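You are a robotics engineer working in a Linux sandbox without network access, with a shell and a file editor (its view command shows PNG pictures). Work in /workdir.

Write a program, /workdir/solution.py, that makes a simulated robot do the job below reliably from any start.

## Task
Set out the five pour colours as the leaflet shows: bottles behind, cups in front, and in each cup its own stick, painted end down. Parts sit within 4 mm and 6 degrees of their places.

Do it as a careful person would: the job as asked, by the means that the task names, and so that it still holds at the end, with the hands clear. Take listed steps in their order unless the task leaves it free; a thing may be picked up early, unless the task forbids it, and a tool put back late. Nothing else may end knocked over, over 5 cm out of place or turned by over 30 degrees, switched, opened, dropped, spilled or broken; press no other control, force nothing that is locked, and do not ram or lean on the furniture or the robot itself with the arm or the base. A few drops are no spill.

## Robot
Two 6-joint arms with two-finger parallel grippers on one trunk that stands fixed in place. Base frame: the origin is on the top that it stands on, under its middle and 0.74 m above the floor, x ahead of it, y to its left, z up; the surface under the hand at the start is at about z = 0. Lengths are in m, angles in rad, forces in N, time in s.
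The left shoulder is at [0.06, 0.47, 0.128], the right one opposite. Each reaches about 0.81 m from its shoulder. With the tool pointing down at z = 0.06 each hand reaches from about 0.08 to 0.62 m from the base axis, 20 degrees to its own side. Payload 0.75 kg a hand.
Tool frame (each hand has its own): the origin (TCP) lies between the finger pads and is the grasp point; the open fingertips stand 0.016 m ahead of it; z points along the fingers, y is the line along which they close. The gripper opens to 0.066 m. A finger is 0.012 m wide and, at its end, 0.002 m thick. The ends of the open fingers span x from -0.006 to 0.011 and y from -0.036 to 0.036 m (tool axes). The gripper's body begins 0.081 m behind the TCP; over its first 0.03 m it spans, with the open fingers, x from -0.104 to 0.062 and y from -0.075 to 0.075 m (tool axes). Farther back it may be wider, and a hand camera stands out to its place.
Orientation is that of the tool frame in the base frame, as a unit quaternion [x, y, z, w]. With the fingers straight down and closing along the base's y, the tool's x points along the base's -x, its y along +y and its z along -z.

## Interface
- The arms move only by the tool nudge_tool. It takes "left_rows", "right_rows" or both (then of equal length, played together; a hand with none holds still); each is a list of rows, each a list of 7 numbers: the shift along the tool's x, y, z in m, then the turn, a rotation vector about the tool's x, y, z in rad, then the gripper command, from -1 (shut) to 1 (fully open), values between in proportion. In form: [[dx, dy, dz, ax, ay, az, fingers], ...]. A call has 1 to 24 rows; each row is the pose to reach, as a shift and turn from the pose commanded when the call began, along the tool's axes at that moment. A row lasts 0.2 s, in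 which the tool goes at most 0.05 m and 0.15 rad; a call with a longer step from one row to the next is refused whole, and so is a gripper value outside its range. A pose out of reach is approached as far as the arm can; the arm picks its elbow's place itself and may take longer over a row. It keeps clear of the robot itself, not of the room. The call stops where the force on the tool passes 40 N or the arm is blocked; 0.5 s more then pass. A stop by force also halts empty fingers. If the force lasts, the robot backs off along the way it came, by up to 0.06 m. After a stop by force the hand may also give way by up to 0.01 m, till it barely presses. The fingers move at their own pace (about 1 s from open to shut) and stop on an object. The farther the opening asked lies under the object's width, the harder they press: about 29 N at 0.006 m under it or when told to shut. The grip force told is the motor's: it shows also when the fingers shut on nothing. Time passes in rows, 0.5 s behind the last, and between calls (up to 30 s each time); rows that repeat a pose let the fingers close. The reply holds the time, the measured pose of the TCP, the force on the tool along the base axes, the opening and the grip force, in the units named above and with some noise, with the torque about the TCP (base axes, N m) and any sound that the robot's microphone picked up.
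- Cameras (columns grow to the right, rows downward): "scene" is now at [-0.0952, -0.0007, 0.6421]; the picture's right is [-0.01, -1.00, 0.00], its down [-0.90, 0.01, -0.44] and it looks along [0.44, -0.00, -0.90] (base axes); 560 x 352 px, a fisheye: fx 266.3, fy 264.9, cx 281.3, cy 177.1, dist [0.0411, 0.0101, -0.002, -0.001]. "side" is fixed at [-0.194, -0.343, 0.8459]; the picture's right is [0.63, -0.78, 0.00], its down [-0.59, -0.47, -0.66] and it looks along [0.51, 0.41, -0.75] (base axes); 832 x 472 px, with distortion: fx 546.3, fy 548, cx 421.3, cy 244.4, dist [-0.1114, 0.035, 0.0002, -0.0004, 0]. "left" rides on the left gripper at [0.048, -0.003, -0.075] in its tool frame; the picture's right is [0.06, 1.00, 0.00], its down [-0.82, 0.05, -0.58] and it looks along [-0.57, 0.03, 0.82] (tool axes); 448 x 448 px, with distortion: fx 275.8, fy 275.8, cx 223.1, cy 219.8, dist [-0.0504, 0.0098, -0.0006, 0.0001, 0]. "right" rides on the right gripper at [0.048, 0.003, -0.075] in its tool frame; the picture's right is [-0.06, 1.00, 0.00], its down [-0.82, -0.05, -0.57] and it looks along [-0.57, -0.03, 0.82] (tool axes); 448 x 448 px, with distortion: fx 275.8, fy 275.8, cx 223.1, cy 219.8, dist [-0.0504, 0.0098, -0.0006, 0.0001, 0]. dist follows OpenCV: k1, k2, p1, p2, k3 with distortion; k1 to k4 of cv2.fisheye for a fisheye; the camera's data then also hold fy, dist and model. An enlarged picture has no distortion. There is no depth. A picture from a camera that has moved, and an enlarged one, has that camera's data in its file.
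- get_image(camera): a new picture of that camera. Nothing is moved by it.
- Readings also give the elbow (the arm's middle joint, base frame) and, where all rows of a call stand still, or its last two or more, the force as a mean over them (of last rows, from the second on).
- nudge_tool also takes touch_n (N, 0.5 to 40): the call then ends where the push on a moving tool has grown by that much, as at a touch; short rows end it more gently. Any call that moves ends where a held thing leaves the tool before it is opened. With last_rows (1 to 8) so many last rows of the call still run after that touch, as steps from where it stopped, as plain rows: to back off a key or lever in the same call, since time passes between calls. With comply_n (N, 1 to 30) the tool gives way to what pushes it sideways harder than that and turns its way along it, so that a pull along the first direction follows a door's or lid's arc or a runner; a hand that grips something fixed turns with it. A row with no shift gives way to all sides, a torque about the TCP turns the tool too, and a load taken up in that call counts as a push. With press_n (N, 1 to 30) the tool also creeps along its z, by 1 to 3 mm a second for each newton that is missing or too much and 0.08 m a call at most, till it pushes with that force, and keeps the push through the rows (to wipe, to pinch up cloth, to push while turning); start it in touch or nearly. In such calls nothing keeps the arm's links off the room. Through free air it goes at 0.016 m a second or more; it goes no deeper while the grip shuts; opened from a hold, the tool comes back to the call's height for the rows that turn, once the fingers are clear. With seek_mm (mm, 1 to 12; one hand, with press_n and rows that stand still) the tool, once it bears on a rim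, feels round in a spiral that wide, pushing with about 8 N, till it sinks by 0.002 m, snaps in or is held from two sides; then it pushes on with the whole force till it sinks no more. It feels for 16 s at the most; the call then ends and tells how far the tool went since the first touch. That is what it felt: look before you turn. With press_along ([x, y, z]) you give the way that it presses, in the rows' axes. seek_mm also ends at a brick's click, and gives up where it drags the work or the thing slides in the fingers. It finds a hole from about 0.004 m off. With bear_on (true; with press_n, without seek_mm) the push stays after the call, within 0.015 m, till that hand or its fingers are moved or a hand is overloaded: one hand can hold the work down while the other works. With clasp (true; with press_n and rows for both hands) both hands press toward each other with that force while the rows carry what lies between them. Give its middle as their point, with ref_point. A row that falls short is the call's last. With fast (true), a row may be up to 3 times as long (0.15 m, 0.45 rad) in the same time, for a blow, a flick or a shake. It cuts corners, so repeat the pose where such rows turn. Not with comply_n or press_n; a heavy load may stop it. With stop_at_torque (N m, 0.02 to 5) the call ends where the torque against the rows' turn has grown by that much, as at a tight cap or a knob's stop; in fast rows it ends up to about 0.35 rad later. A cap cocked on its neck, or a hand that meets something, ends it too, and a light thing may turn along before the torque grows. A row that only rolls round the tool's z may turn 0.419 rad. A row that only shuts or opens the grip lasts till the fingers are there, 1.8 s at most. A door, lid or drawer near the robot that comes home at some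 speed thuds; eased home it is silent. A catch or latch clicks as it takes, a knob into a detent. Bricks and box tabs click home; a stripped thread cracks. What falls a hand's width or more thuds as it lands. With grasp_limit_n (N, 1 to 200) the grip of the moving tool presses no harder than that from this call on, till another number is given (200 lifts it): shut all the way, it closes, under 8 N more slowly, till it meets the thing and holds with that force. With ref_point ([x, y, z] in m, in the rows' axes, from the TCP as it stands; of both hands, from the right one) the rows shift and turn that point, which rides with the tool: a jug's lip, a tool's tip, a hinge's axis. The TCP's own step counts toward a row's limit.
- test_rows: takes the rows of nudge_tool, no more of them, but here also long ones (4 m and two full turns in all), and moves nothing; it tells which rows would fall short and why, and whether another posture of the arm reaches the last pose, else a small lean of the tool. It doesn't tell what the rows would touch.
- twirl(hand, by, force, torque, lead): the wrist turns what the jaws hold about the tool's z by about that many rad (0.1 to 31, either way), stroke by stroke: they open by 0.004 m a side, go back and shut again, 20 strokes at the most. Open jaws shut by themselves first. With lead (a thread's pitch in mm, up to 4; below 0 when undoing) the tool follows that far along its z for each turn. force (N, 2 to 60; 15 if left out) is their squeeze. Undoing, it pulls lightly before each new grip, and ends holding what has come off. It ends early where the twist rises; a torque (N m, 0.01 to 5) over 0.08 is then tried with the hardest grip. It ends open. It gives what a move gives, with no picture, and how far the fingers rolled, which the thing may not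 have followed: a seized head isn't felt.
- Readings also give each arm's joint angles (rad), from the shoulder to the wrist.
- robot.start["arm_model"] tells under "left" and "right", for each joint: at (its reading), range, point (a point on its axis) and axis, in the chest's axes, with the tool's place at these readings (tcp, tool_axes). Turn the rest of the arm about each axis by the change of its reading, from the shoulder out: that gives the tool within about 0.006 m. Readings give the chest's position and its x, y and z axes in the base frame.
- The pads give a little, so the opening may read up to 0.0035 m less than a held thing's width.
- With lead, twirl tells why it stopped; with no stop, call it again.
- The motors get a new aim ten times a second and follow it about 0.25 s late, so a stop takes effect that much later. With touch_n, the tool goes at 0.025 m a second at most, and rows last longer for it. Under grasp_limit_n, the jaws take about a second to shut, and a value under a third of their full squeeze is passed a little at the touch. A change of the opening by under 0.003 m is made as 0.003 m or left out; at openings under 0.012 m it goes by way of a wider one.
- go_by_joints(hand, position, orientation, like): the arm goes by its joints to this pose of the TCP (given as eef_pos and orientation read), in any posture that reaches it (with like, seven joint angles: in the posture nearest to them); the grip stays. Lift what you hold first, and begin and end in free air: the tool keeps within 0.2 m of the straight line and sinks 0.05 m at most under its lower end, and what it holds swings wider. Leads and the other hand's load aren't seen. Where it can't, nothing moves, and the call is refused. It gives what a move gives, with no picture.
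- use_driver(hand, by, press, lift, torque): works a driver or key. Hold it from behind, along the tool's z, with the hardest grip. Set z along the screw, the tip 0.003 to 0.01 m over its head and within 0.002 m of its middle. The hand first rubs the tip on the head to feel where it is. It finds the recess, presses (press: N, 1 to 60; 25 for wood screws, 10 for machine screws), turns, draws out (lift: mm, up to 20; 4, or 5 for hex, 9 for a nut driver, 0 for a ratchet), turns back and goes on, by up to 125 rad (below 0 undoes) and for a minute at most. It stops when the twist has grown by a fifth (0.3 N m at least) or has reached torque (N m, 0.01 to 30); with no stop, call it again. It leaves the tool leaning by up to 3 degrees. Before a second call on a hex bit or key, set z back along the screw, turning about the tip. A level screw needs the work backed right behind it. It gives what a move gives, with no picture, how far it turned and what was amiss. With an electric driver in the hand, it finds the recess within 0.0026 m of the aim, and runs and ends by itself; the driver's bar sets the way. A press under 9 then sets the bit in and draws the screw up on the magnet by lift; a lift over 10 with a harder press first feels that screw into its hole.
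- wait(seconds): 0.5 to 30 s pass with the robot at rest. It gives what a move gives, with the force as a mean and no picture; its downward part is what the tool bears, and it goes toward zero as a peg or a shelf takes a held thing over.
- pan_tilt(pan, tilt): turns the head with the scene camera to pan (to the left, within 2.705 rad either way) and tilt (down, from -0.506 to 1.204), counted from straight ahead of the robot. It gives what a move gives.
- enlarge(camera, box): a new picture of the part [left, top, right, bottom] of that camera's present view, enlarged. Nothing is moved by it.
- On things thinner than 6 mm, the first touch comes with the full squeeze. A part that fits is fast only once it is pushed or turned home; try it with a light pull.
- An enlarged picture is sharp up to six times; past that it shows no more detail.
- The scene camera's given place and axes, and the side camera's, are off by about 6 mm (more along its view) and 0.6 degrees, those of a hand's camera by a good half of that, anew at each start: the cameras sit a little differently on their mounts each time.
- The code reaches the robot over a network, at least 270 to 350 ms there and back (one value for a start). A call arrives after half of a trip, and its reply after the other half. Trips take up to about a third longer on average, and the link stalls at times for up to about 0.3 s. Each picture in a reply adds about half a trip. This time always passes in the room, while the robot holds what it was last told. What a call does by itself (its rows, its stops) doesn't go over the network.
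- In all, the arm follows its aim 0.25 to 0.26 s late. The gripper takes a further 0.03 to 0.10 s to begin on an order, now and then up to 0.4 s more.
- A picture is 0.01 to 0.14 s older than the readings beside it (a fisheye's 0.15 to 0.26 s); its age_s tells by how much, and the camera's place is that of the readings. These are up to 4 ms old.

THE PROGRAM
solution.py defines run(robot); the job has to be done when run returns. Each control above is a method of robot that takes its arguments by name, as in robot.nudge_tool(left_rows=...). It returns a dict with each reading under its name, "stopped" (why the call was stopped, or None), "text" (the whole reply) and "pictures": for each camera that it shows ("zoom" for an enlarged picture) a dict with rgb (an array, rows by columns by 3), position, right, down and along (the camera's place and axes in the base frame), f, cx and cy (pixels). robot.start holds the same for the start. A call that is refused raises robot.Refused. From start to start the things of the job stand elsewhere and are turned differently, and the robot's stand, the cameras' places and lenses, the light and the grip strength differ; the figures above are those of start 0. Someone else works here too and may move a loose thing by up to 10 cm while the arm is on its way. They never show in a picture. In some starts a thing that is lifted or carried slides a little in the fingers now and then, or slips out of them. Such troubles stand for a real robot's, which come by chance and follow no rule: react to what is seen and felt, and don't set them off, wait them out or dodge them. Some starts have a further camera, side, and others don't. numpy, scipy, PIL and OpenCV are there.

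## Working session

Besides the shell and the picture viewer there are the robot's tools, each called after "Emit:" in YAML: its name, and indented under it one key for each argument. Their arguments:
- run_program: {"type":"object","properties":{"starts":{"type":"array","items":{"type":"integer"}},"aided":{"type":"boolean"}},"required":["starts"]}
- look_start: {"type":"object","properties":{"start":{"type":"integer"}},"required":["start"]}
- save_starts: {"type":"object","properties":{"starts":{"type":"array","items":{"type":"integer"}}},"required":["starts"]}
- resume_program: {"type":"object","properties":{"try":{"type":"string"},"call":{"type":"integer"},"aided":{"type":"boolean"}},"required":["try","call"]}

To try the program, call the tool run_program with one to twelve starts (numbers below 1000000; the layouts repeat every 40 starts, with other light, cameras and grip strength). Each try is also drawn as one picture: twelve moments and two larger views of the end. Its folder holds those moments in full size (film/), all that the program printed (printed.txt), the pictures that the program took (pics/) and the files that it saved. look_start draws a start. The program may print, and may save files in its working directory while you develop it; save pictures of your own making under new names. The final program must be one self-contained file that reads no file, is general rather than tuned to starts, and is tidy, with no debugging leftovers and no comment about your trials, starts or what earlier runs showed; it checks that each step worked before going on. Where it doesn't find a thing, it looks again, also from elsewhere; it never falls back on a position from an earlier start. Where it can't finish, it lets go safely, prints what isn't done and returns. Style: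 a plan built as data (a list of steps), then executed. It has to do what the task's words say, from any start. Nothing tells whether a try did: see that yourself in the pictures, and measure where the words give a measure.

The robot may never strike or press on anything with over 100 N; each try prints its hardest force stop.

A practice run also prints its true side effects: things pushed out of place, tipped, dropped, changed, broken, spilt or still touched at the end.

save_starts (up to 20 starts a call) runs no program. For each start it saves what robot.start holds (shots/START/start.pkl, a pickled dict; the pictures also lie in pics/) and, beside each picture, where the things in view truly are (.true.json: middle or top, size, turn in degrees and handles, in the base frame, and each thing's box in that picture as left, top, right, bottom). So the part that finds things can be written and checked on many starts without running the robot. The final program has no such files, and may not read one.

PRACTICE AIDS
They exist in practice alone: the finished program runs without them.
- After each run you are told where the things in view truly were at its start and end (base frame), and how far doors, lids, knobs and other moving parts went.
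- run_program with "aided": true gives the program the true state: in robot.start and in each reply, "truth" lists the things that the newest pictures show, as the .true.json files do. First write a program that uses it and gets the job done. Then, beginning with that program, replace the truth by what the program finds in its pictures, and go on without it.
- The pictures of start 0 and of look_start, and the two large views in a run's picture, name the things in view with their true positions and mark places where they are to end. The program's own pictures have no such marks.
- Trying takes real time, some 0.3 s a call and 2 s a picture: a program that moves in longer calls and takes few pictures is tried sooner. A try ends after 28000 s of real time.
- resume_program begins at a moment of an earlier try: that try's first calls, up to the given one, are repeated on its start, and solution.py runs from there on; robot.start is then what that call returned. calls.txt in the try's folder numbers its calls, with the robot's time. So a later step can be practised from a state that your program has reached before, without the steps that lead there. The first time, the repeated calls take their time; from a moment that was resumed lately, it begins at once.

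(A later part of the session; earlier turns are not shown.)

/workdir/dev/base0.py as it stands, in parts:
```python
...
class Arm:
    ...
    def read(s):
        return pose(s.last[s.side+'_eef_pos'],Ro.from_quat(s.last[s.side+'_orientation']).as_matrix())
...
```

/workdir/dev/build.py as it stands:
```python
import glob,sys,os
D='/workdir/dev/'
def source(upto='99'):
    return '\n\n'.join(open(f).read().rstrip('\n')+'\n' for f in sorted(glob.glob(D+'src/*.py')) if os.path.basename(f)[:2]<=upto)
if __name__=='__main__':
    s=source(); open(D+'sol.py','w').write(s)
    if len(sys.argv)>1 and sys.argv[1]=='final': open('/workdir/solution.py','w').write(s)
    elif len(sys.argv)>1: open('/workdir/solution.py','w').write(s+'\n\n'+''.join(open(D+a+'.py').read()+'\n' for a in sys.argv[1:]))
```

```bash
cd /workdir/dev; (timeout 500 python3 sim.py 4 6 1 2>&1 | tail -3); R=1 timeout 300 python3 sim2.py stick 0 3 2>&1 | tail -4; python3 build.py final; wc -l ../solution.py; python3 -c "import ast;ast.parse(open('/workdir/solution.py').read())"
```

```text
4 0.00 undone [] t 37 route 28 max 7.5 way 43.1 top 0.17 34 ['hand:vios', 'hand:gols']
5 0.00 undone [] t 33 route 25 max 6.1 way 41.4 top 0.17 32 ['hand:vios', 'hand:gols']
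Counter({'stops3': 42, 'stops2': 27, 'stops4': 24, 'stops5': 5, 'stops6': 1})
0 3 at 0.42 -0.03 yaw 81 gap 1 OK t 13 DRAG[-28, -11] rs55(5.4) >0.1 ['GAP -9  fetch/drag/glide', 'GAP -3  fetch/drag/glide']
1 0 at 0.42 -0.03 yaw 261 gap 6 OK t 15 DRAG[-23, -55] rs-78(12.7) >0.3 ['GAP -9  fetch/drag/glide', 'GAP -3  fetch/drag/glide', 'hand:']
2 3 at 0.42 -0.29 yaw 262 gap 2 OK t 30 rs90(15.2) >0.8 ['hand:']
3 3
2047 ../solution.py
```

Emit:
run_program:
  starts: [100,101,102,103,104,105,106,107,108,109,110,111]

```text
start 100: the program ran to its end; ended at 1096 s after 495 calls; force stops 0; side effects: none; picture: runs/027_start100/film.png
truly, at the start (base frame, m): sealed copper bottle middle [0.191, -0.326, 0.052], turned 7.0 degrees; copper class cup middle [0.413, 0.358, 0.035], turned -74.0 degrees; copper tipped stick middle [0.455, -0.182, 0.063], turned -90.0 degrees; sealed teal bottle middle [0.523, -0.184, 0.052], turned -116.0 degrees; teal class cup middle [0.376, 0.477, 0.035], turned 109.0 degrees; teal tipped stick middle [0.455, -0.062, 0.063], turned -90.0 degrees; sealed violet bottle middle [0.379, -0.237, 0.052], turned -107.0 degrees; violet class cup middle [0.481, 0.269, 0.035], turned 155.0 degrees; violet tipped stick middle [0.455, -0.222, 0.063], turned -90.0 degrees; sealed berry bottle middle [0.182, -0.154, 0.052], turned -60.0 degrees; berry class cup middle [0.305, 0.339, 0.035], turned 153.0 degrees; berry tipped stick middle [0.455, -0.098, 0.063], turned -90.0 degrees; sealed gold bottle middle [0.473, -0.324, 0.052], turned -133.0 degrees; gold class cup middle [0.198, 0.368, 0.035], turned 80.0 degrees; gold tipped stick middle [0.455, -0.142, 0.063], turned -90.0 degrees; kitchen roll middle [0.72, 0.6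, 0.115], turned -70.0 degrees
truly, at the end (base frame, m): sealed copper bottle middle [0.333, 0.209, 0.064], turned -3.0 degrees; copper class cup middle [0.261, 0.209, 0.047], turned -114.0 degrees; copper tipped stick middle [0.261, 0.224, 0.068], turned -179.0 degrees; sealed teal bottle middle [0.333, 0.129, 0.064], turned -116.0 degrees; teal class cup middle [0.262, 0.13, 0.047], turned 50.0 degrees; teal tipped stick middle [0.26, 0.144, 0.067], turned 4.0 degrees; sealed violet bottle middle [0.332, 0.05, 0.064], turned -75.0 degrees; violet class cup middle [0.261, 0.049, 0.047], turned 125.0 degrees; violet tipped stick middle [0.262, 0.064, 0.067], turned -1.0 degrees; sealed berry bottle middle [0.332, -0.03, 0.064], turned -72.0 degrees; berry class cup middle [0.262, -0.031, 0.047], turned 122.0 degrees; berry tipped stick middle [0.26, -0.016, 0.067], turned 6.0 degrees; sealed gold bottle middle [0.333, -0.109, 0.064], turned -103.0 degrees; gold class cup middle [0.261, -0.11, 0.047], turned -80.0 degrees; gold tipped stick middle [0.26, -0.095, 0.067], turned -175.0 degrees

start 101: the program ran to its end; ended at 1107 s after 499 calls; force stops 0; side effects: none; picture: runs/027_start101/film.png
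truly, at the start (base frame, m): sealed copper bottle middle [0.3, -0.187, 0.052], turned -97.0 degrees; copper class cup middle [0.491, 0.447, 0.035], turned -103.0 degrees; copper tipped stick middle [0.455, -0.083, 0.063], turned -90.0 degrees; sealed teal bottle middle [0.437, -0.2, 0.052], turned -79.0 degrees; teal class cup middle [0.398, 0.537, 0.035], turned -34.0 degrees; teal tipped stick middle [0.455, 0.037, 0.063], turned -90.0 degrees; sealed violet bottle middle [0.382, -0.141, 0.052], turned -72.0 degrees; violet class cup middle [0.39, 0.388, 0.035], turned 77.0 degrees; violet tipped stick middle [0.455, -0.123, 0.063], turned -90.0 degrees; sealed berry bottle middle [0.143, -0.11, 0.052], turned -46.0 degrees; berry class cup middle [0.227, 0.414, 0.035], turned -138.0 degrees; berry tipped stick middle [0.455, 0.002, 0.063], turned -90.0 degrees; sealed gold bottle middle [0.304, -0.243, 0.052], turned -65.0 degrees; gold class cup middle [0.209, 0.574, 0.035], turned -14.0 degrees; gold tipped stick middle [0.455, -0.043, 0.063], turned -90.0 degrees; kitchen roll middle [0.72, 0.7, 0.115], turned -70.0 degrees
truly, at the end (base frame, m): sealed copper bottle middle [0.333, 0.309, 0.064], turned -97.0 degrees; copper class cup middle [0.26, 0.308, 0.047], turned -152.0 degrees; copper tipped stick middle [0.259, 0.323, 0.068], turned 3.0 degrees; sealed teal bottle middle [0.333, 0.229, 0.064], turned -79.0 degrees; teal class cup middle [0.261, 0.228, 0.047], turned -94.0 degrees; teal tipped stick middle [0.26, 0.244, 0.068], turned 0.0 degrees; sealed violet bottle middle [0.333, 0.15, 0.064], turned 48.0 degrees; violet class cup middle [0.261, 0.149, 0.047], turned 17.0 degrees; violet tipped stick middle [0.259, 0.164, 0.068], turned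 -177.0 degrees; sealed berry bottle middle [0.332, 0.07, 0.064], turned -16.0 degrees; berry class cup middle [0.261, 0.068, 0.047], turned -177.0 degrees; berry tipped stick middle [0.261, 0.084, 0.068], turned 2.0 degrees; sealed gold bottle middle [0.332, -0.011, 0.064], turned -95.0 degrees; gold class cup middle [0.259, -0.01, 0.047], turned -85.0 degrees; gold tipped stick middle [0.257, 0.005, 0.067], turned 3.0 degrees

start 102: the program ran to its end; ended at 1047 s after 495 calls; force stops 0; side effects: none; picture: runs/027_start102/film.png
truly, at the start (base frame, m): sealed copper bottle middle [0.23, -0.256, 0.052], turned -115.0 degrees; copper class cup middle [0.401, 0.389, 0.035], turned -121.0 degrees; copper tipped stick middle [0.455, -0.133, 0.063], turned -90.0 degrees; sealed teal bottle middle [0.504, -0.259, 0.052], turned -109.0 degrees; teal class cup middle [0.438, 0.479, 0.035], turned 5.0 degrees; teal tipped stick middle [0.455, -0.013, 0.063], turned -90.0 degrees; sealed violet bottle middle [0.392, -0.104, 0.052], turned 179.0 degrees; violet class cup middle [0.442, 0.26, 0.035], turned 42.0 degrees; violet tipped stick middle [0.455, -0.173, 0.063], turned -90.0 degrees; sealed berry bottle middle [0.158, -0.18, 0.052], turned -16.0 degrees; berry class cup middle [0.225, 0.378, 0.035], turned 137.0 degrees; berry tipped stick middle [0.455, -0.048, 0.063], turned -90.0 degrees; sealed gold bottle middle [0.347, -0.289, 0.052], turned -50.0 degrees; gold class cup middle [0.258, 0.482, 0.035], turned 128.0 degrees; gold tipped stick middle [0.455, -0.093, 0.063], turned -90.0 degrees; kitchen roll middle [0.72, 0.65, 0.115], turned -70.0 degrees
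truly, at the end (base frame, m): sealed copper bottle middle [0.333, 0.26, 0.064], turned -121.0 degrees; copper class cup middle [0.261, 0.259, 0.047], turned -161.0 degrees; copper tipped stick middle [0.261, 0.274, 0.068], turned 0.0 degrees; sealed teal bottle middle [0.333, 0.179, 0.064], turned -88.0 degrees; teal class cup middle [0.261, 0.179, 0.047], turned -75.0 degrees; teal tipped stick middle [0.26, 0.194, 0.068], turned 2.0 degrees; sealed violet bottle middle [0.333, 0.101, 0.064], turned -141.0 degrees; violet class cup middle [0.261, 0.099, 0.047], turned 22.0 degrees; violet tipped stick middle [0.26, 0.114, 0.067], turned 1.0 degrees; sealed berry bottle middle [0.333, 0.02, 0.064], turned -26.0 degrees; berry class cup middle [0.261, 0.018, 0.047], turned 117.0 degrees; berry tipped stick middle [0.259, 0.033, 0.067], turned 5.0 degrees; sealed gold bottle middle [0.333, -0.059, 0.064], turned -30.0 degrees; gold class cup middle [0.261, -0.061, 0.047], turned 86.0 degrees; gold tipped stick middle [0.261, -0.049, 0.065], turned 180.0 degrees

start 103: the program ran to its end; ended at 1073 s after 488 calls; force stops 0; side effects: none; picture: runs/027_start103/film.png
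truly, at the start (base frame, m): sealed copper bottle middle [0.169, -0.247, 0.052], turned -130.0 degrees; copper class cup middle [0.521, 0.322, 0.035], turned -84.0 degrees; copper tipped stick middle [0.455, -0.183, 0.063], turned -90.0 degrees; sealed teal bottle middle [0.498, -0.291, 0.052], turned -39.0 degrees; teal class cup middle [0.516, 0.466, 0.035], turned -119.0 degrees; teal tipped stick middle [0.455, -0.063, 0.063], turned -90.0 degrees; sealed violet bottle middle [0.365, -0.204, 0.052], turned -94.0 degrees; violet class cup middle [0.435, 0.279, 0.035], turned -30.0 degrees; violet tipped stick middle [0.455, -0.223, 0.063], turned -90.0 degrees; sealed berry bottle middle [0.246, -0.228, 0.052], turned 12.0 degrees; berry class cup middle [0.259, 0.356, 0.035], turned 113.0 degrees; berry tipped stick middle [0.455, -0.098, 0.063], turned -90.0 degrees; sealed gold bottle middle [0.267, -0.31, 0.052], turned -72.0 degrees; gold class cup middle [0.367, 0.423, 0.035], turned -158.0 degrees; gold tipped stick middle [0.455, -0.143, 0.063], turned -90.0 degrees; kitchen roll middle [0.72, 0.6, 0.115], turned -70.0 degrees
truly, at the end (base frame, m): sealed copper bottle middle [0.333, 0.209, 0.064], turned -159.0 degrees; copper class cup middle [0.261, 0.209, 0.047], turned -124.0 degrees; copper tipped stick middle [0.26, 0.224, 0.067], turned -178.0 degrees; sealed teal bottle middle [0.333, 0.129, 0.064], turned -19.0 degrees; teal class cup middle [0.261, 0.129, 0.047], turned -169.0 degrees; teal tipped stick middle [0.26, 0.143, 0.067], turned 5.0 degrees; sealed violet bottle middle [0.333, 0.051, 0.064], turned -74.0 degrees; violet class cup middle [0.261, 0.049, 0.047], turned -50.0 degrees; violet tipped stick middle [0.261, 0.064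, 0.067], turned 1.0 degrees; sealed berry bottle middle [0.332, -0.029, 0.064], turned 12.0 degrees; berry class cup middle [0.261, -0.032, 0.047], turned 94.0 degrees; berry tipped stick middle [0.261, -0.017, 0.067], turned 4.0 degrees; sealed gold bottle middle [0.333, -0.109, 0.064], turned -63.0 degrees; gold class cup middle [0.261, -0.112, 0.047], turned 162.0 degrees; gold tipped stick middle [0.257, -0.096, 0.068], turned -170.0 degrees

start 104: the program ran to its end; ended at 1077 s after 483 calls; force stops 0; side effects: none; picture: runs/027_start104/film.png
truly, at the start (base frame, m): sealed copper bottle middle [0.163, -0.207, 0.052], turned 110.0 degrees; copper class cup middle [0.395, 0.351, 0.035], turned -65.0 degrees; copper tipped stick middle [0.455, -0.183, 0.063], turned -90.0 degrees; sealed teal bottle middle [0.586, -0.163, 0.052], turned 142.0 degrees; teal class cup middle [0.485, 0.346, 0.035], turned -1.0 degrees; teal tipped stick middle [0.455, -0.063, 0.063], turned -90.0 degrees; sealed violet bottle middle [0.245, -0.294, 0.052], turned -113.0 degrees; violet class cup middle [0.501, 0.214, 0.035], turned 76.0 degrees; violet tipped stick middle [0.455, -0.223, 0.063], turned -90.0 degrees; sealed berry bottle middle [0.325, -0.195, 0.052], turned -90.0 degrees; berry class cup middle [0.185, 0.328, 0.035], turned 124.0 degrees; berry tipped stick middle [0.455, -0.098, 0.063], turned -90.0 degrees; sealed gold bottle middle [0.447, -0.295, 0.052], turned -76.0 degrees; gold class cup middle [0.282, 0.382, 0.035], turned -155.0 degrees; gold tipped stick middle [0.455, -0.143, 0.063], turned -90.0 degrees; kitchen roll middle [0.72, 0.6, 0.115], turned -70.0 degrees
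truly, at the end (base frame, m): sealed copper bottle middle [0.333, 0.209, 0.064], turned 109.0 degrees; copper class cup middle [0.261, 0.209, 0.047], turned -95.0 degrees; copper tipped stick middle [0.259, 0.224, 0.068], turned -177.0 degrees; sealed teal bottle middle [0.333, 0.129, 0.064], turned -167.0 degrees; teal class cup middle [0.261, 0.129, 0.047], turned -30.0 degrees; teal tipped stick middle [0.259, 0.144, 0.068], turned 5.0 degrees; sealed violet bottle middle [0.333, 0.049, 0.064], turned -103.0 degrees; violet class cup middle [0.261, 0.049, 0.047], turned 55.0 degrees; violet tipped stick middle [0.261, 0.064, 0.067], turned -1.0 degrees; sealed berry bottle middle [0.333, -0.03, 0.064], turned -80.0 degrees; berry class cup middle [0.261, -0.031, 0.047], turned 123.0 degrees; berry tipped stick middle [0.261, -0.016, 0.067], turned 2.0 degrees; sealed gold bottle middle [0.333, -0.109, 0.064], turned -66.0 degrees; gold class cup middle [0.262, -0.11, 0.047], turned 176.0 degrees; gold tipped stick middle [0.262, -0.095, 0.067], turned 179.0 degrees

start 105: the program ran to its end; ended at 1076 s after 505 calls; force stops 0; side effects: none; picture: runs/027_start105/film.png
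truly, at the start (base frame, m): sealed copper bottle middle [0.199, -0.219, 0.052], turned -132.0 degrees; copper class cup middle [0.401, 0.446, 0.035], turned -95.0 degrees; copper tipped stick middle [0.455, -0.083, 0.063], turned -90.0 degrees; sealed teal bottle middle [0.446, -0.242, 0.052], turned -135.0 degrees; teal class cup middle [0.398, 0.546, 0.035], turned -71.0 degrees; teal tipped stick middle [0.455, 0.037, 0.063], turned -90.0 degrees; sealed violet bottle middle [0.329, -0.164, 0.052], turned -95.0 degrees; violet class cup middle [0.478, 0.203, 0.035], turned 73.0 degrees; violet tipped stick middle [0.455, -0.123, 0.063], turned -90.0 degrees; sealed berry bottle middle [0.361, -0.1, 0.052], turned -44.0 degrees; berry class cup middle [0.264, 0.45, 0.035], turned 154.0 degrees; berry tipped stick middle [0.455, 0.002, 0.063], turned -90.0 degrees; sealed gold bottle middle [0.379, -0.23, 0.052], turned 113.0 degrees; gold class cup middle [0.202, 0.585, 0.035], turned 71.0 degrees; gold tipped stick middle [0.455, -0.043, 0.063], turned -90.0 degrees; colours leaflet middle [0.705, 0.247, 0.133], turned -94.0 degrees
truly, at the end (base frame, m): sealed copper bottle middle [0.333, 0.31, 0.064], turned -152.0 degrees; copper class cup middle [0.261, 0.308, 0.047], turned -135.0 degrees; copper tipped stick middle [0.26, 0.324, 0.068], turned 3.0 degrees; sealed teal bottle middle [0.333, 0.229, 0.064], turned -115.0 degrees; teal class cup middle [0.261, 0.228, 0.047], turned -102.0 degrees; teal tipped stick middle [0.259, 0.243, 0.067], turned -175.0 degrees; sealed violet bottle middle [0.332, 0.149, 0.064], turned -156.0 degrees; violet class cup middle [0.261, 0.149, 0.047], turned 63.0 degrees; violet tipped stick middle [0.261, 0.164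, 0.067], turned 180.0 degrees; sealed berry bottle middle [0.332, 0.071, 0.064], turned -24.0 degrees; berry class cup middle [0.262, 0.069, 0.047], turned 114.0 degrees; berry tipped stick middle [0.259, 0.084, 0.068], turned 5.0 degrees; sealed gold bottle middle [0.333, -0.009, 0.064], turned 133.0 degrees; gold class cup middle [0.262, -0.01, 0.047], turned 11.0 degrees; gold tipped stick middle [0.259, 0.004, 0.067], turned 6.0 degrees

start 106: the program ran to its end; ended at 1014 s after 474 calls; force stops 0; side effects: none; picture: runs/027_start106/film.png
truly, at the start (base frame, m): sealed copper bottle middle [0.179, -0.198, 0.052], turned -135.0 degrees; copper class cup middle [0.483, 0.379, 0.035], turned -85.0 degrees; copper tipped stick middle [0.455, -0.133, 0.063], turned -90.0 degrees; sealed teal bottle middle [0.491, -0.232, 0.052], turned -91.0 degrees; teal class cup middle [0.386, 0.49, 0.035], turned -11.0 degrees; teal tipped stick middle [0.455, -0.013, 0.063], turned -90.0 degrees; sealed violet bottle middle [0.352, -0.194, 0.052], turned -99.0 degrees; violet class cup middle [0.457, 0.216, 0.035], turned 11.0 degrees; violet tipped stick middle [0.455, -0.173, 0.063], turned -90.0 degrees; sealed berry bottle middle [0.183, -0.107, 0.052], turned -51.0 degrees; berry class cup middle [0.192, 0.362, 0.035], turned 85.0 degrees; berry tipped stick middle [0.455, -0.048, 0.063], turned -90.0 degrees; sealed gold bottle middle [0.226, -0.304, 0.052], turned 15.0 degrees; gold class cup middle [0.295, 0.356, 0.035], turned -174.0 degrees; gold tipped stick middle [0.455, -0.093, 0.063], turned -90.0 degrees; kitchen roll middle [0.72, 0.65, 0.115], turned -70.0 degrees
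truly, at the end (base frame, m): sealed copper bottle middle [0.332, 0.26, 0.064], turned -125.0 degrees; copper class cup middle [0.26, 0.259, 0.047], turned -126.0 degrees; copper tipped stick middle [0.26, 0.274, 0.068], turned -178.0 degrees; sealed teal bottle middle [0.332, 0.18, 0.064], turned -41.0 degrees; teal class cup middle [0.26, 0.178, 0.047], turned -60.0 degrees; teal tipped stick middle [0.259, 0.193, 0.067], turned 4.0 degrees; sealed violet bottle middle [0.332, 0.101, 0.064], turned -80.0 degrees; violet class cup middle [0.26, 0.099, 0.047], turned -9.0 degrees; violet tipped stick middle [0.26, 0.114, 0.068], turned -179.0 degrees; sealed berry bottle middle [0.332, 0.019, 0.064], turned -31.0 degrees; berry class cup middle [0.261, 0.019, 0.047], turned 56.0 degrees; berry tipped stick middle [0.258, 0.033, 0.067], turned 7.0 degrees; sealed gold bottle middle [0.332, -0.06, 0.064], turned 25.0 degrees; gold class cup middle [0.261, -0.061, 0.047], turned 175.0 degrees; gold tipped stick middle [0.26, -0.048, 0.065], turned 180.0 degrees

start 107: the program ran to its end; ended at 1068 s after 496 calls; force stops 0; side effects: none; picture: runs/027_start107/film.png
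truly, at the start (base frame, m): sealed copper bottle middle [0.143, -0.247, 0.052], turned -69.0 degrees; copper class cup middle [0.383, 0.345, 0.035], turned -89.0 degrees; copper tipped stick middle [0.455, -0.183, 0.063], turned -90.0 degrees; sealed teal bottle middle [0.535, -0.309, 0.052], turned -67.0 degrees; teal class cup middle [0.471, 0.374, 0.035], turned 11.0 degrees; teal tipped stick middle [0.455, -0.063, 0.063], turned -90.0 degrees; sealed violet bottle middle [0.362, -0.255, 0.052], turned 47.0 degrees; violet class cup middle [0.423, 0.183, 0.035], turned -1.0 degrees; violet tipped stick middle [0.455, -0.223, 0.063], turned -90.0 degrees; sealed berry bottle middle [0.253, -0.244, 0.052], turned -88.0 degrees; berry class cup middle [0.197, 0.364, 0.035], turned 106.0 degrees; berry tipped stick middle [0.455, -0.098, 0.063], turned -90.0 degrees; sealed gold bottle middle [0.316, -0.331, 0.052], turned -103.0 degrees; gold class cup middle [0.344, 0.48, 0.035], turned 159.0 degrees; gold tipped stick middle [0.455, -0.143, 0.063], turned -90.0 degrees; kitchen roll middle [0.72, 0.6, 0.115], turned -70.0 degrees
truly, at the end (base frame, m): sealed copper bottle middle [0.333, 0.209, 0.064], turned -99.0 degrees; copper class cup middle [0.261, 0.21, 0.047], turned -119.0 degrees; copper tipped stick middle [0.261, 0.225, 0.068], turned 179.0 degrees; sealed teal bottle middle [0.333, 0.129, 0.064], turned -76.0 degrees; teal class cup middle [0.262, 0.13, 0.047], turned -29.0 degrees; teal tipped stick middle [0.26, 0.145, 0.068], turned 3.0 degrees; sealed violet bottle middle [0.333, 0.05, 0.064], turned 77.0 degrees; violet class cup middle [0.261, 0.048, 0.047], turned -1.0 degrees; violet tipped stick middle [0.26, 0.063, 0.068],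 turned -179.0 degrees; sealed berry bottle middle [0.333, -0.03, 0.064], turned -77.0 degrees; berry class cup middle [0.261, -0.032, 0.047], turned 76.0 degrees; berry tipped stick middle [0.262, -0.017, 0.067], turned 1.0 degrees; sealed gold bottle middle [0.333, -0.11, 0.064], turned -84.0 degrees; gold class cup middle [0.261, -0.11, 0.047], turned 110.0 degrees; gold tipped stick middle [0.259, -0.095, 0.068], turned -173.0 degrees

start 108: the program ran to its end; ended at 1090 s after 490 calls; force stops 0; side effects: none; picture: runs/027_start108/film.png
truly, at the start (base frame, m): sealed copper bottle middle [0.161, -0.316, 0.052], turned -75.0 degrees; copper class cup middle [0.441, 0.338, 0.035], turned -116.0 degrees; copper tipped stick middle [0.455, -0.183, 0.063], turned -90.0 degrees; sealed teal bottle middle [0.487, -0.342, 0.052], turned -111.0 degrees; teal class cup middle [0.424, 0.475, 0.035], turned -21.0 degrees; teal tipped stick middle [0.455, -0.063, 0.063], turned -90.0 degrees; sealed violet bottle middle [0.385, -0.252, 0.052], turned 73.0 degrees; violet class cup middle [0.445, 0.234, 0.035], turned 44.0 degrees; violet tipped stick middle [0.455, -0.223, 0.063], turned -90.0 degrees; sealed berry bottle middle [0.162, -0.131, 0.052], turned -107.0 degrees; berry class cup middle [0.17, 0.319, 0.035], turned 98.0 degrees; berry tipped stick middle [0.455, -0.098, 0.063], turned -90.0 degrees; sealed gold bottle middle [0.288, -0.39, 0.052], turned 73.0 degrees; gold class cup middle [0.305, 0.431, 0.035], turned -60.0 degrees; gold tipped stick middle [0.455, -0.143, 0.063], turned -90.0 degrees; kitchen roll middle [0.72, 0.6, 0.115], turned -70.0 degrees
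truly, at the end (base frame, m): sealed copper bottle middle [0.333, 0.209, 0.064], turned -95.0 degrees; copper class cup middle [0.261, 0.21, 0.047], turned -147.0 degrees; copper tipped stick middle [0.262, 0.225, 0.068], turned 178.0 degrees; sealed teal bottle middle [0.332, 0.13, 0.064], turned -94.0 degrees; teal class cup middle [0.261, 0.129, 0.047], turned -69.0 degrees; teal tipped stick middle [0.26, 0.143, 0.067], turned 3.0 degrees; sealed violet bottle middle [0.333, 0.049, 0.064], turned 105.0 degrees; violet class cup middle [0.262, 0.05, 0.047], turned 34.0 degrees; violet tipped stick middle [0.262, 0.065, 0.067], turned 2.0 degrees; sealed berry bottle middle [0.333, -0.03, 0.064], turned -127.0 degrees; berry class cup middle [0.261, -0.032, 0.047], turned 98.0 degrees; berry tipped stick middle [0.26, -0.017, 0.067], turned 6.0 degrees; sealed gold bottle middle [0.333, -0.109, 0.064], turned 103.0 degrees; gold class cup middle [0.262, -0.11, 0.047], turned -100.0 degrees; gold tipped stick middle [0.263, -0.094, 0.068], turned -179.0 degrees

start 109: the program ran to its end; ended at 1086 s after 501 calls; force stops 0; side effects: none; picture: runs/027_start109/film.png
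truly, at the start (base frame, m): sealed copper bottle middle [0.286, -0.291, 0.052], turned -105.0 degrees; copper class cup middle [0.432, 0.351, 0.035], turned -92.0 degrees; copper tipped stick middle [0.455, -0.183, 0.063], turned -90.0 degrees; sealed teal bottle middle [0.391, -0.283, 0.052], turned -118.0 degrees; teal class cup middle [0.374, 0.443, 0.035], turned -37.0 degrees; teal tipped stick middle [0.455, -0.063, 0.063], turned -90.0 degrees; sealed violet bottle middle [0.368, -0.208, 0.052], turned -139.0 degrees; violet class cup middle [0.483, 0.178, 0.035], turned 15.0 degrees; violet tipped stick middle [0.455, -0.223, 0.063], turned -90.0 degrees; sealed berry bottle middle [0.397, -0.129, 0.052], turned -80.0 degrees; berry class cup middle [0.187, 0.332, 0.035], turned 43.0 degrees; berry tipped stick middle [0.455, -0.098, 0.063], turned -90.0 degrees; sealed gold bottle middle [0.275, -0.378, 0.052], turned -52.0 degrees; gold class cup middle [0.248, 0.458, 0.035], turned 31.0 degrees; gold tipped stick middle [0.455, -0.143, 0.063], turned -90.0 degrees; kitchen roll middle [0.72, 0.6, 0.115], turned -70.0 degrees
truly, at the end (base frame, m): sealed copper bottle middle [0.333, 0.21, 0.064], turned -106.0 degrees; copper class cup middle [0.262, 0.21, 0.047], turned -123.0 degrees; copper tipped stick middle [0.262, 0.225, 0.068], turned -180.0 degrees; sealed teal bottle middle [0.333, 0.129, 0.064], turned -129.0 degrees; teal class cup middle [0.261, 0.129, 0.047], turned -77.0 degrees; teal tipped stick middle [0.261, 0.144, 0.068], turned 1.0 degrees; sealed violet bottle middle [0.332, 0.051, 0.064], turned -159.0 degrees; violet class cup middle [0.262, 0.049, 0.047], turned 5.0 degrees; violet tipped stick middle [0.262, 0.064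, 0.068], turned -179.0 degrees; sealed berry bottle middle [0.333, -0.03, 0.064], turned -21.0 degrees; berry class cup middle [0.261, -0.031, 0.047], turned 43.0 degrees; berry tipped stick middle [0.26, -0.016, 0.068], turned -178.0 degrees; sealed gold bottle middle [0.332, -0.109, 0.064], turned -43.0 degrees; gold class cup middle [0.261, -0.111, 0.047], turned 1.0 degrees; gold tipped stick middle [0.26, -0.099, 0.065], turned -174.0 degrees

start 110: the program ran to its end; ended at 1098 s after 493 calls; force stops 0; side effects: none; picture: runs/027_start110/film.png
truly, at the start (base frame, m): sealed copper bottle middle [0.27, -0.311, 0.052], turned 173.0 degrees; copper class cup middle [0.442, 0.347, 0.035], turned -96.0 degrees; copper tipped stick middle [0.455, -0.183, 0.063], turned -90.0 degrees; sealed teal bottle middle [0.54, -0.266, 0.052], turned 124.0 degrees; teal class cup middle [0.36, 0.494, 0.035], turned -7.0 degrees; teal tipped stick middle [0.455, -0.063, 0.063], turned -90.0 degrees; sealed violet bottle middle [0.332, -0.241, 0.052], turned -101.0 degrees; violet class cup middle [0.459, 0.165, 0.035], turned 42.0 degrees; violet tipped stick middle [0.455, -0.223, 0.063], turned -90.0 degrees; sealed berry bottle middle [0.268, -0.208, 0.052], turned -77.0 degrees; berry class cup middle [0.26, 0.338, 0.035], turned 105.0 degrees; berry tipped stick middle [0.455, -0.098, 0.063], turned -90.0 degrees; sealed gold bottle middle [0.37, -0.353, 0.052], turned -98.0 degrees; gold class cup middle [0.165, 0.313, 0.035], turned -158.0 degrees; gold tipped stick middle [0.455, -0.143, 0.063], turned -90.0 degrees; kitchen roll middle [0.72, 0.6, 0.115], turned -70.0 degrees
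truly, at the end (base frame, m): sealed copper bottle middle [0.333, 0.21, 0.064], turned 173.0 degrees; copper class cup middle [0.261, 0.208, 0.047], turned -136.0 degrees; copper tipped stick middle [0.26, 0.223, 0.068], turned -179.0 degrees; sealed teal bottle middle [0.333, 0.13, 0.064], turned 113.0 degrees; teal class cup middle [0.261, 0.128, 0.047], turned -67.0 degrees; teal tipped stick middle [0.26, 0.143, 0.068], turned 1.0 degrees; sealed violet bottle middle [0.332, 0.05, 0.064], turned -166.0 degrees; violet class cup middle [0.261, 0.05, 0.047], turned 22.0 degrees; violet tipped stick middle [0.26, 0.065, 0.068], turned 2.0 degrees; sealed berry bottle middle [0.333, -0.03, 0.064], turned -68.0 degrees; berry class cup middle [0.261, -0.031, 0.047], turned 86.0 degrees; berry tipped stick middle [0.261, -0.016, 0.067], turned 1.0 degrees; sealed gold bottle middle [0.332, -0.109, 0.064], turned -57.0 degrees; gold class cup middle [0.261, -0.111, 0.047], turned 82.0 degrees; gold tipped stick middle [0.258, -0.097, 0.067], turned -168.0 degrees

start 111: the program ran to its end; ended at 1118 s after 494 calls; force stops 0; side effects: none; picture: runs/027_start111/film.png
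truly, at the start (base frame, m): sealed copper bottle middle [0.206, -0.297, 0.052], turned -138.0 degrees; copper class cup middle [0.455, 0.369, 0.035], turned -87.0 degrees; copper tipped stick middle [0.455, -0.133, 0.063], turned -90.0 degrees; sealed teal bottle middle [0.562, -0.181, 0.052], turned -127.0 degrees; teal class cup middle [0.398, 0.531, 0.035], turned 5.0 degrees; teal tipped stick middle [0.455, -0.013, 0.063], turned -90.0 degrees; sealed violet bottle middle [0.4, -0.16, 0.052], turned -105.0 degrees; violet class cup middle [0.429, 0.182, 0.035], turned -61.0 degrees; violet tipped stick middle [0.455, -0.173, 0.063], turned -90.0 degrees; sealed berry bottle middle [0.204, -0.156, 0.052], turned -57.0 degrees; berry class cup middle [0.346, 0.373, 0.035], turned -157.0 degrees; berry tipped stick middle [0.455, -0.048, 0.063], turned -90.0 degrees; sealed gold bottle middle [0.361, -0.261, 0.052], turned -46.0 degrees; gold class cup middle [0.222, 0.503, 0.035], turned 174.0 degrees; gold tipped stick middle [0.455, -0.093, 0.063], turned -90.0 degrees; colours leaflet middle [0.655, 0.264, 0.133], turned -107.0 degrees
truly, at the end (base frame, m): sealed copper bottle middle [0.333, 0.259, 0.064], turned -149.0 degrees; copper class cup middle [0.261, 0.259, 0.047], turned -127.0 degrees; copper tipped stick middle [0.26, 0.274, 0.067], turned -177.0 degrees; sealed teal bottle middle [0.333, 0.179, 0.064], turned -68.0 degrees; teal class cup middle [0.262, 0.179, 0.047], turned -55.0 degrees; teal tipped stick middle [0.26, 0.194, 0.067], turned 3.0 degrees; sealed violet bottle middle [0.332, 0.101, 0.064], turned -55.0 degrees; violet class cup middle [0.261, 0.099, 0.047], turned -71.0 degrees; violet tipped stick middle [0.26,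 0.114, 0.067], turned 0.0 degrees; sealed berry bottle middle [0.333, 0.021, 0.064], turned -57.0 degrees; berry class cup middle [0.26, 0.018, 0.047], turned 170.0 degrees; berry tipped stick middle [0.259, 0.033, 0.067], turned 5.0 degrees; sealed gold bottle middle [0.332, -0.06, 0.064], turned -16.0 degrees; gold class cup middle [0.261, -0.061, 0.047], turned 114.0 degrees; gold tipped stick middle [0.261, -0.049, 0.065], turned 180.0 degrees
violet stick: the fingers shut to 0.000 m, which is not the violet stick
```

```bash
cd /workdir; for d in runs/027_start*; do echo "== $d: $(wc -c < $d/printed.txt) $(cat $d/printed.txt | head -5)"; done; ls runs/027_start111 runs/027_start111/film; cmp solution.py dev/sol.py && echo same
```

```text
== runs/027_start100: 0 
== runs/027_start101: 0 
== runs/027_start102: 0 
== runs/027_start103: 0 
== runs/027_start104: 0 
== runs/027_start105: 0 
== runs/027_start106: 0 
== runs/027_start107: 0 
== runs/027_start108: 0 
== runs/027_start109: 0 
== runs/027_start110: 0 
== runs/027_start111: 73 violet stick: the fingers shut to 0.000 m, which is not the violet stick
runs/027_start111:
calls.txt
film
film.png
pics
printed.txt
solution.py

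runs/027_start111/film:
00_0s.png
01_78s.png
02_162s.png
03_293s.png
04_465s.png
05_562s.png
06_659s.png
07_767s.png
08_854s.png
09_953s.png
10_1047s.png
11_1118s.png
same
```

View /workdir/runs/027_start111/film.png

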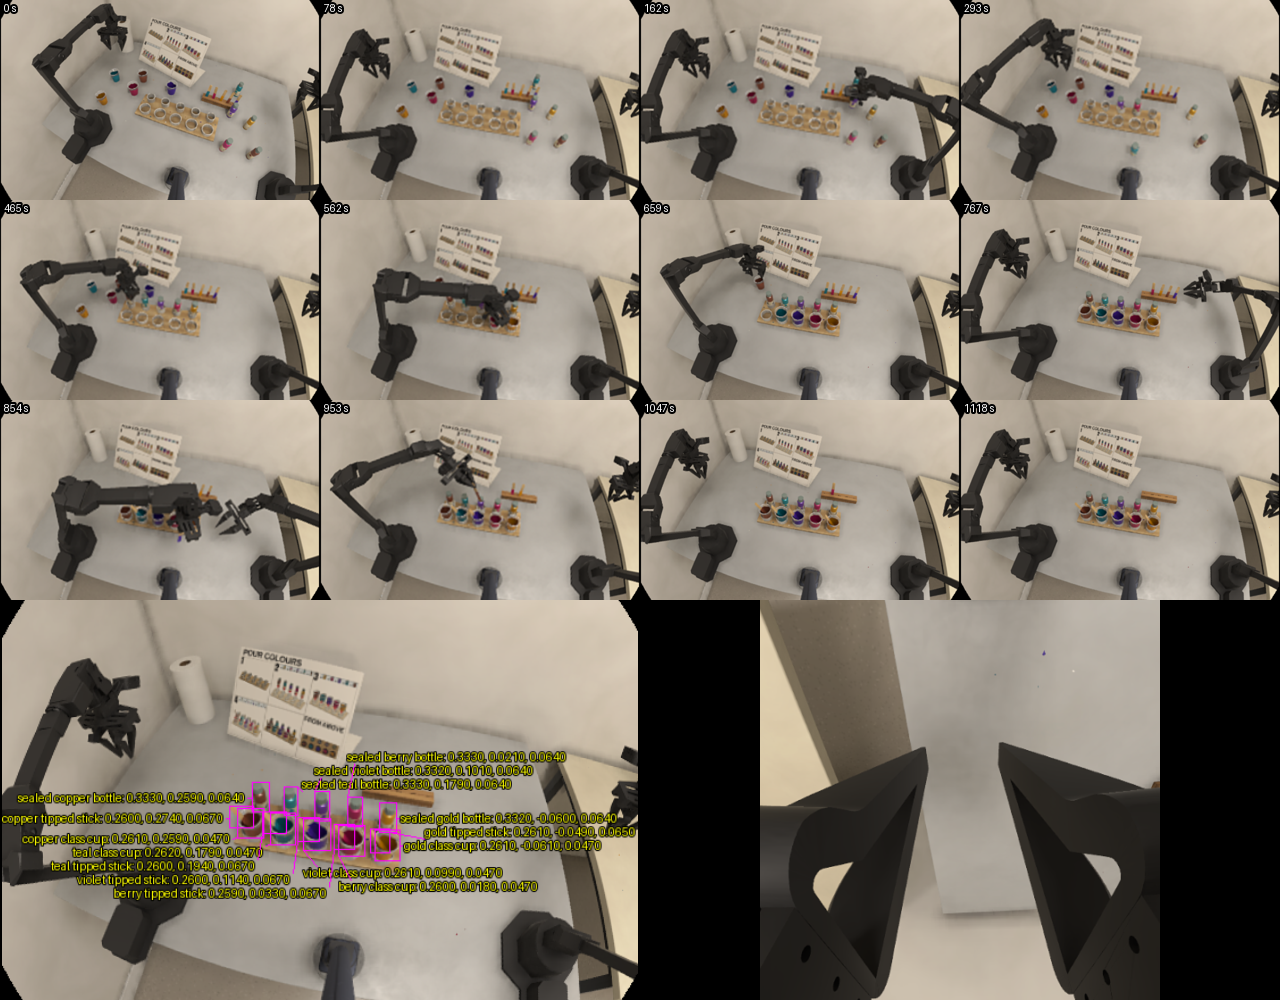

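```bash
cd /workdir; head -3 runs/027_start111/calls.txt | cut -c1-200; grep -n "grasp_limit" runs/027_start111/calls.txt | cut -c1-110 | tail -12; for d in runs/027_start*; do echo "$d grips $(grep -c grasp_limit $d/calls.txt) waits $(grep -c ' wait' $d/calls.txt) stops $(grep -ci 'stopped\|left the tool\|thud' $d/calls.txt)"; done; ls runs/027_start111/pics | wc -l; ls runs/027_start111/pics | grep png | tail -70 | tr '\n' ' '
```

```text
1 1.0 s go_by_joints
2 4.7 s nudge_tool
3 5.9 s go_by_joints
runs/027_start100 grips 0 waits 0 stops 0
runs/027_start101 grips 0 waits 0 stops 0
runs/027_start102 grips 0 waits 0 stops 0
runs/027_start103 grips 0 waits 0 stops 0
runs/027_start104 grips 0 waits 0 stops 0
runs/027_start105 grips 0 waits 0 stops 0
runs/027_start106 grips 0 waits 0 stops 0
runs/027_start107 grips 0 waits 0 stops 0
runs/027_start108 grips 0 waits 0 stops 0
runs/027_start109 grips 0 waits 0 stops 0
runs/027_start110 grips 0 waits 0 stops 0
runs/027_start111 grips 0 waits 1 stops 0
354
335_left.png 340_left.png 344_scene.png 345_zoom.png 349_scene.png 353_zoom.png 357_zoom.png 358_left.png 359_zoom.png 361_left.png 362_zoom.png 372_zoom.png 373_scene.png 374_zoom.png 377_scene.png 386_scene.png 387_zoom.png 388_zoom.png 389_zoom.png 391_scene.png 392_scene.png 393_zoom.png 396_scene.png 400_zoom.png 403_zoom.png 415_zoom.png 418_zoom.png 419_left.png 420_zoom.png 422_left.png 423_zoom.png 431_zoom.png 432_scene.png 433_zoom.png 436_scene.png 440_zoom.png 444_zoom.png 456_zoom.png 459_zoom.png 460_left.png 461_zoom.png 463_left.png 464_zoom.png 471_zoom.png 472_scene.png 473_zoom.png 476_scene.png 480_zoom.png 484_zoom.png 486_right.png 487_zoom.png 489_right.png 490_zoom.png 498_zoom.png 499_scene.png 500_zoom.png 504_scene.png 508_zoom.png 513_zoom.png 514_left.png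 515_zoom.png 517_left.png 518_zoom.png 528_zoom.png 529_scene.png 530_zoom.png 531_zoom.png 532_zoom.png 533_zoom.png 534_zoom.png 
```

```bash
cd /workdir; sed -n '345,385p' runs/027_start111/calls.txt | tr '\n' ';'; echo; grep -n wait runs/027_start111/calls.txt; ls runs/027_start111/pics | grep png | head -22 | tr '\n' ' '; python3 - <<'EOF'
import cv2,numpy as np
d='runs/027_start111/pics/'
ims=[cv2.resize(cv2.imread(d+n),(400,400)) for n in ['374_zoom.png','387_zoom.png','388_zoom.png','393_zoom.png','400_zoom.png','403_zoom.png']]
cv2.imwrite('dev/m.png',np.vstack([np.hstack(ims[:3]),np.hstack(ims[3:])]))
EOF
```

```text
345 784.3 s nudge_tool;346 788.2 s nudge_tool;347 789.6 s pan_tilt;348 790.0 s get_image;349 790.5 s enlarge;350 791.2 s enlarge;351 791.8 s enlarge;352 798.4 s pan_tilt;353 798.8 s get_image;354 799.5 s get_image;355 800.2 s enlarge;356 804.2 s nudge_tool;357 807.7 s nudge_tool;358 808.1 s get_image;359 811.4 s nudge_tool;360 813.5 s nudge_tool;361 816.2 s nudge_tool;362 816.6 s enlarge;363 824.7 s nudge_tool;364 828.6 s nudge_tool;365 829.1 s enlarge;366 833.6 s nudge_tool;367 837.1 s nudge_tool;368 840.7 s nudge_tool;369 843.6 s nudge_tool;370 845.6 s nudge_tool;371 847.1 s nudge_tool;372 850.1 s nudge_tool;373 854.1 s nudge_tool;374 857.6 s nudge_tool;375 860.9 s nudge_tool;376 861.3 s enlarge;377 865.8 s nudge_tool;378 869.3 s nudge_tool;379 869.7 s enlarge;380 871.0 s get_image;381 871.6 s enlarge;382 874.2 s nudge_tool;383 874.6 s get_image;384 875.2 s enlarge;385 878.6 s nudge_tool;
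342:342 775.1 s wait
000_left.png 000_right.png 000_scene.png 000_side.png 008_scene.png 009_zoom.png 010_zoom.png 011_scene.png 012_zoom.png 013_zoom.png 014_zoom.png 015_zoom.png 016_zoom.png 017_left.png 022_left.png 027_left.png 031_left.png 037_left.png 041_left.png 045_right.png 049_right.png 053_right.png 
```

View /workdir/dev/m.png

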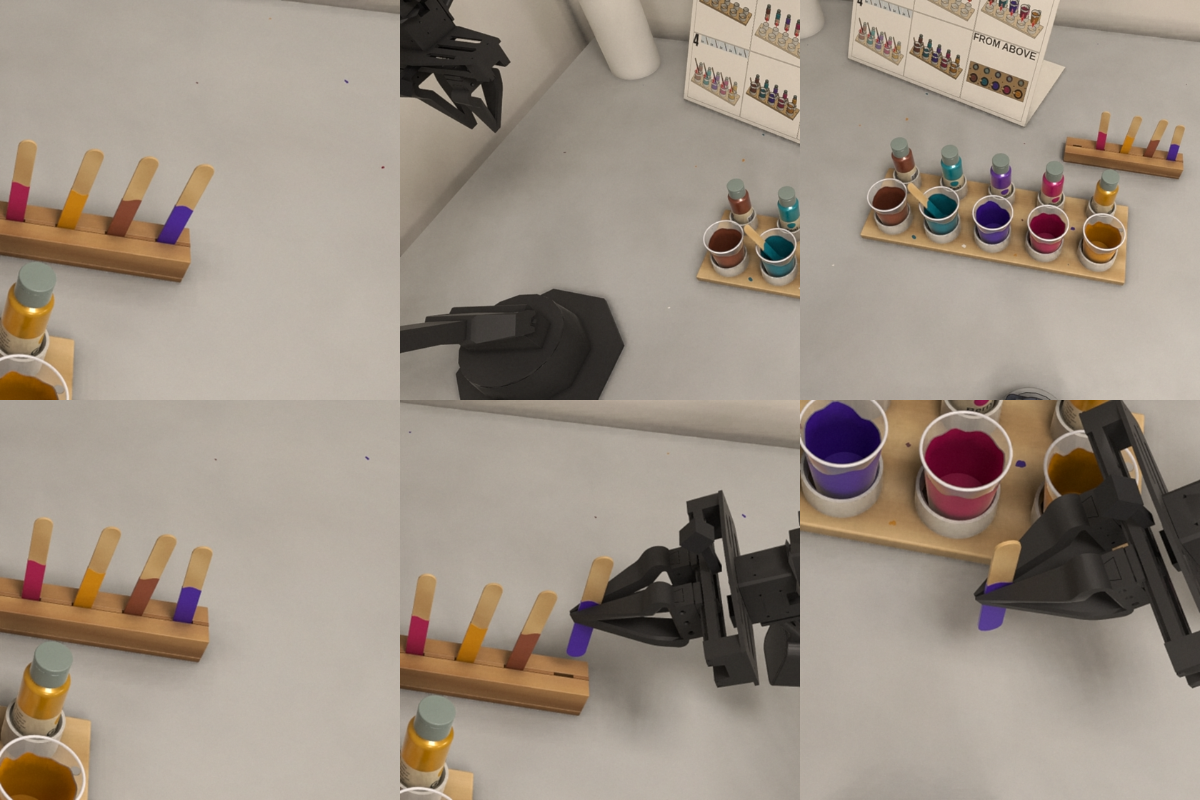

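```bash
cd /workdir; python3 - <<'EOF'
import cv2,numpy as np,glob,os
tiles=[]
for s in range(100,112):
    d=f'runs/027_start{s}/pics/'
    z=sorted(glob.glob(d+'*_zoom.png'))
    end=cv2.imread(z[-3]); h=end.shape[0]
    end=cv2.resize(end[int(.2*h):int(.8*h)],(420,252),interpolation=cv2.INTER_AREA)
    card=cv2.imread(z[3]); h=card.shape[0]
    card=cv2.resize(card[int(.2*h):int(.8*h)],(420,252),interpolation=cv2.INTER_AREA)
    cv2.putText(end,str(s),(5,245),0,0.7,(0,0,0),2)
    tiles.append((end,card))
for name,i in (('m.png',0),('m2.png',1)):
    t=[x[i] for x in tiles]
    cv2.imwrite('dev/'+name,np.vstack([np.hstack(t[k:k+3]) for k in range(0,12,3)]))
EOF
```

```text
(no output)
```

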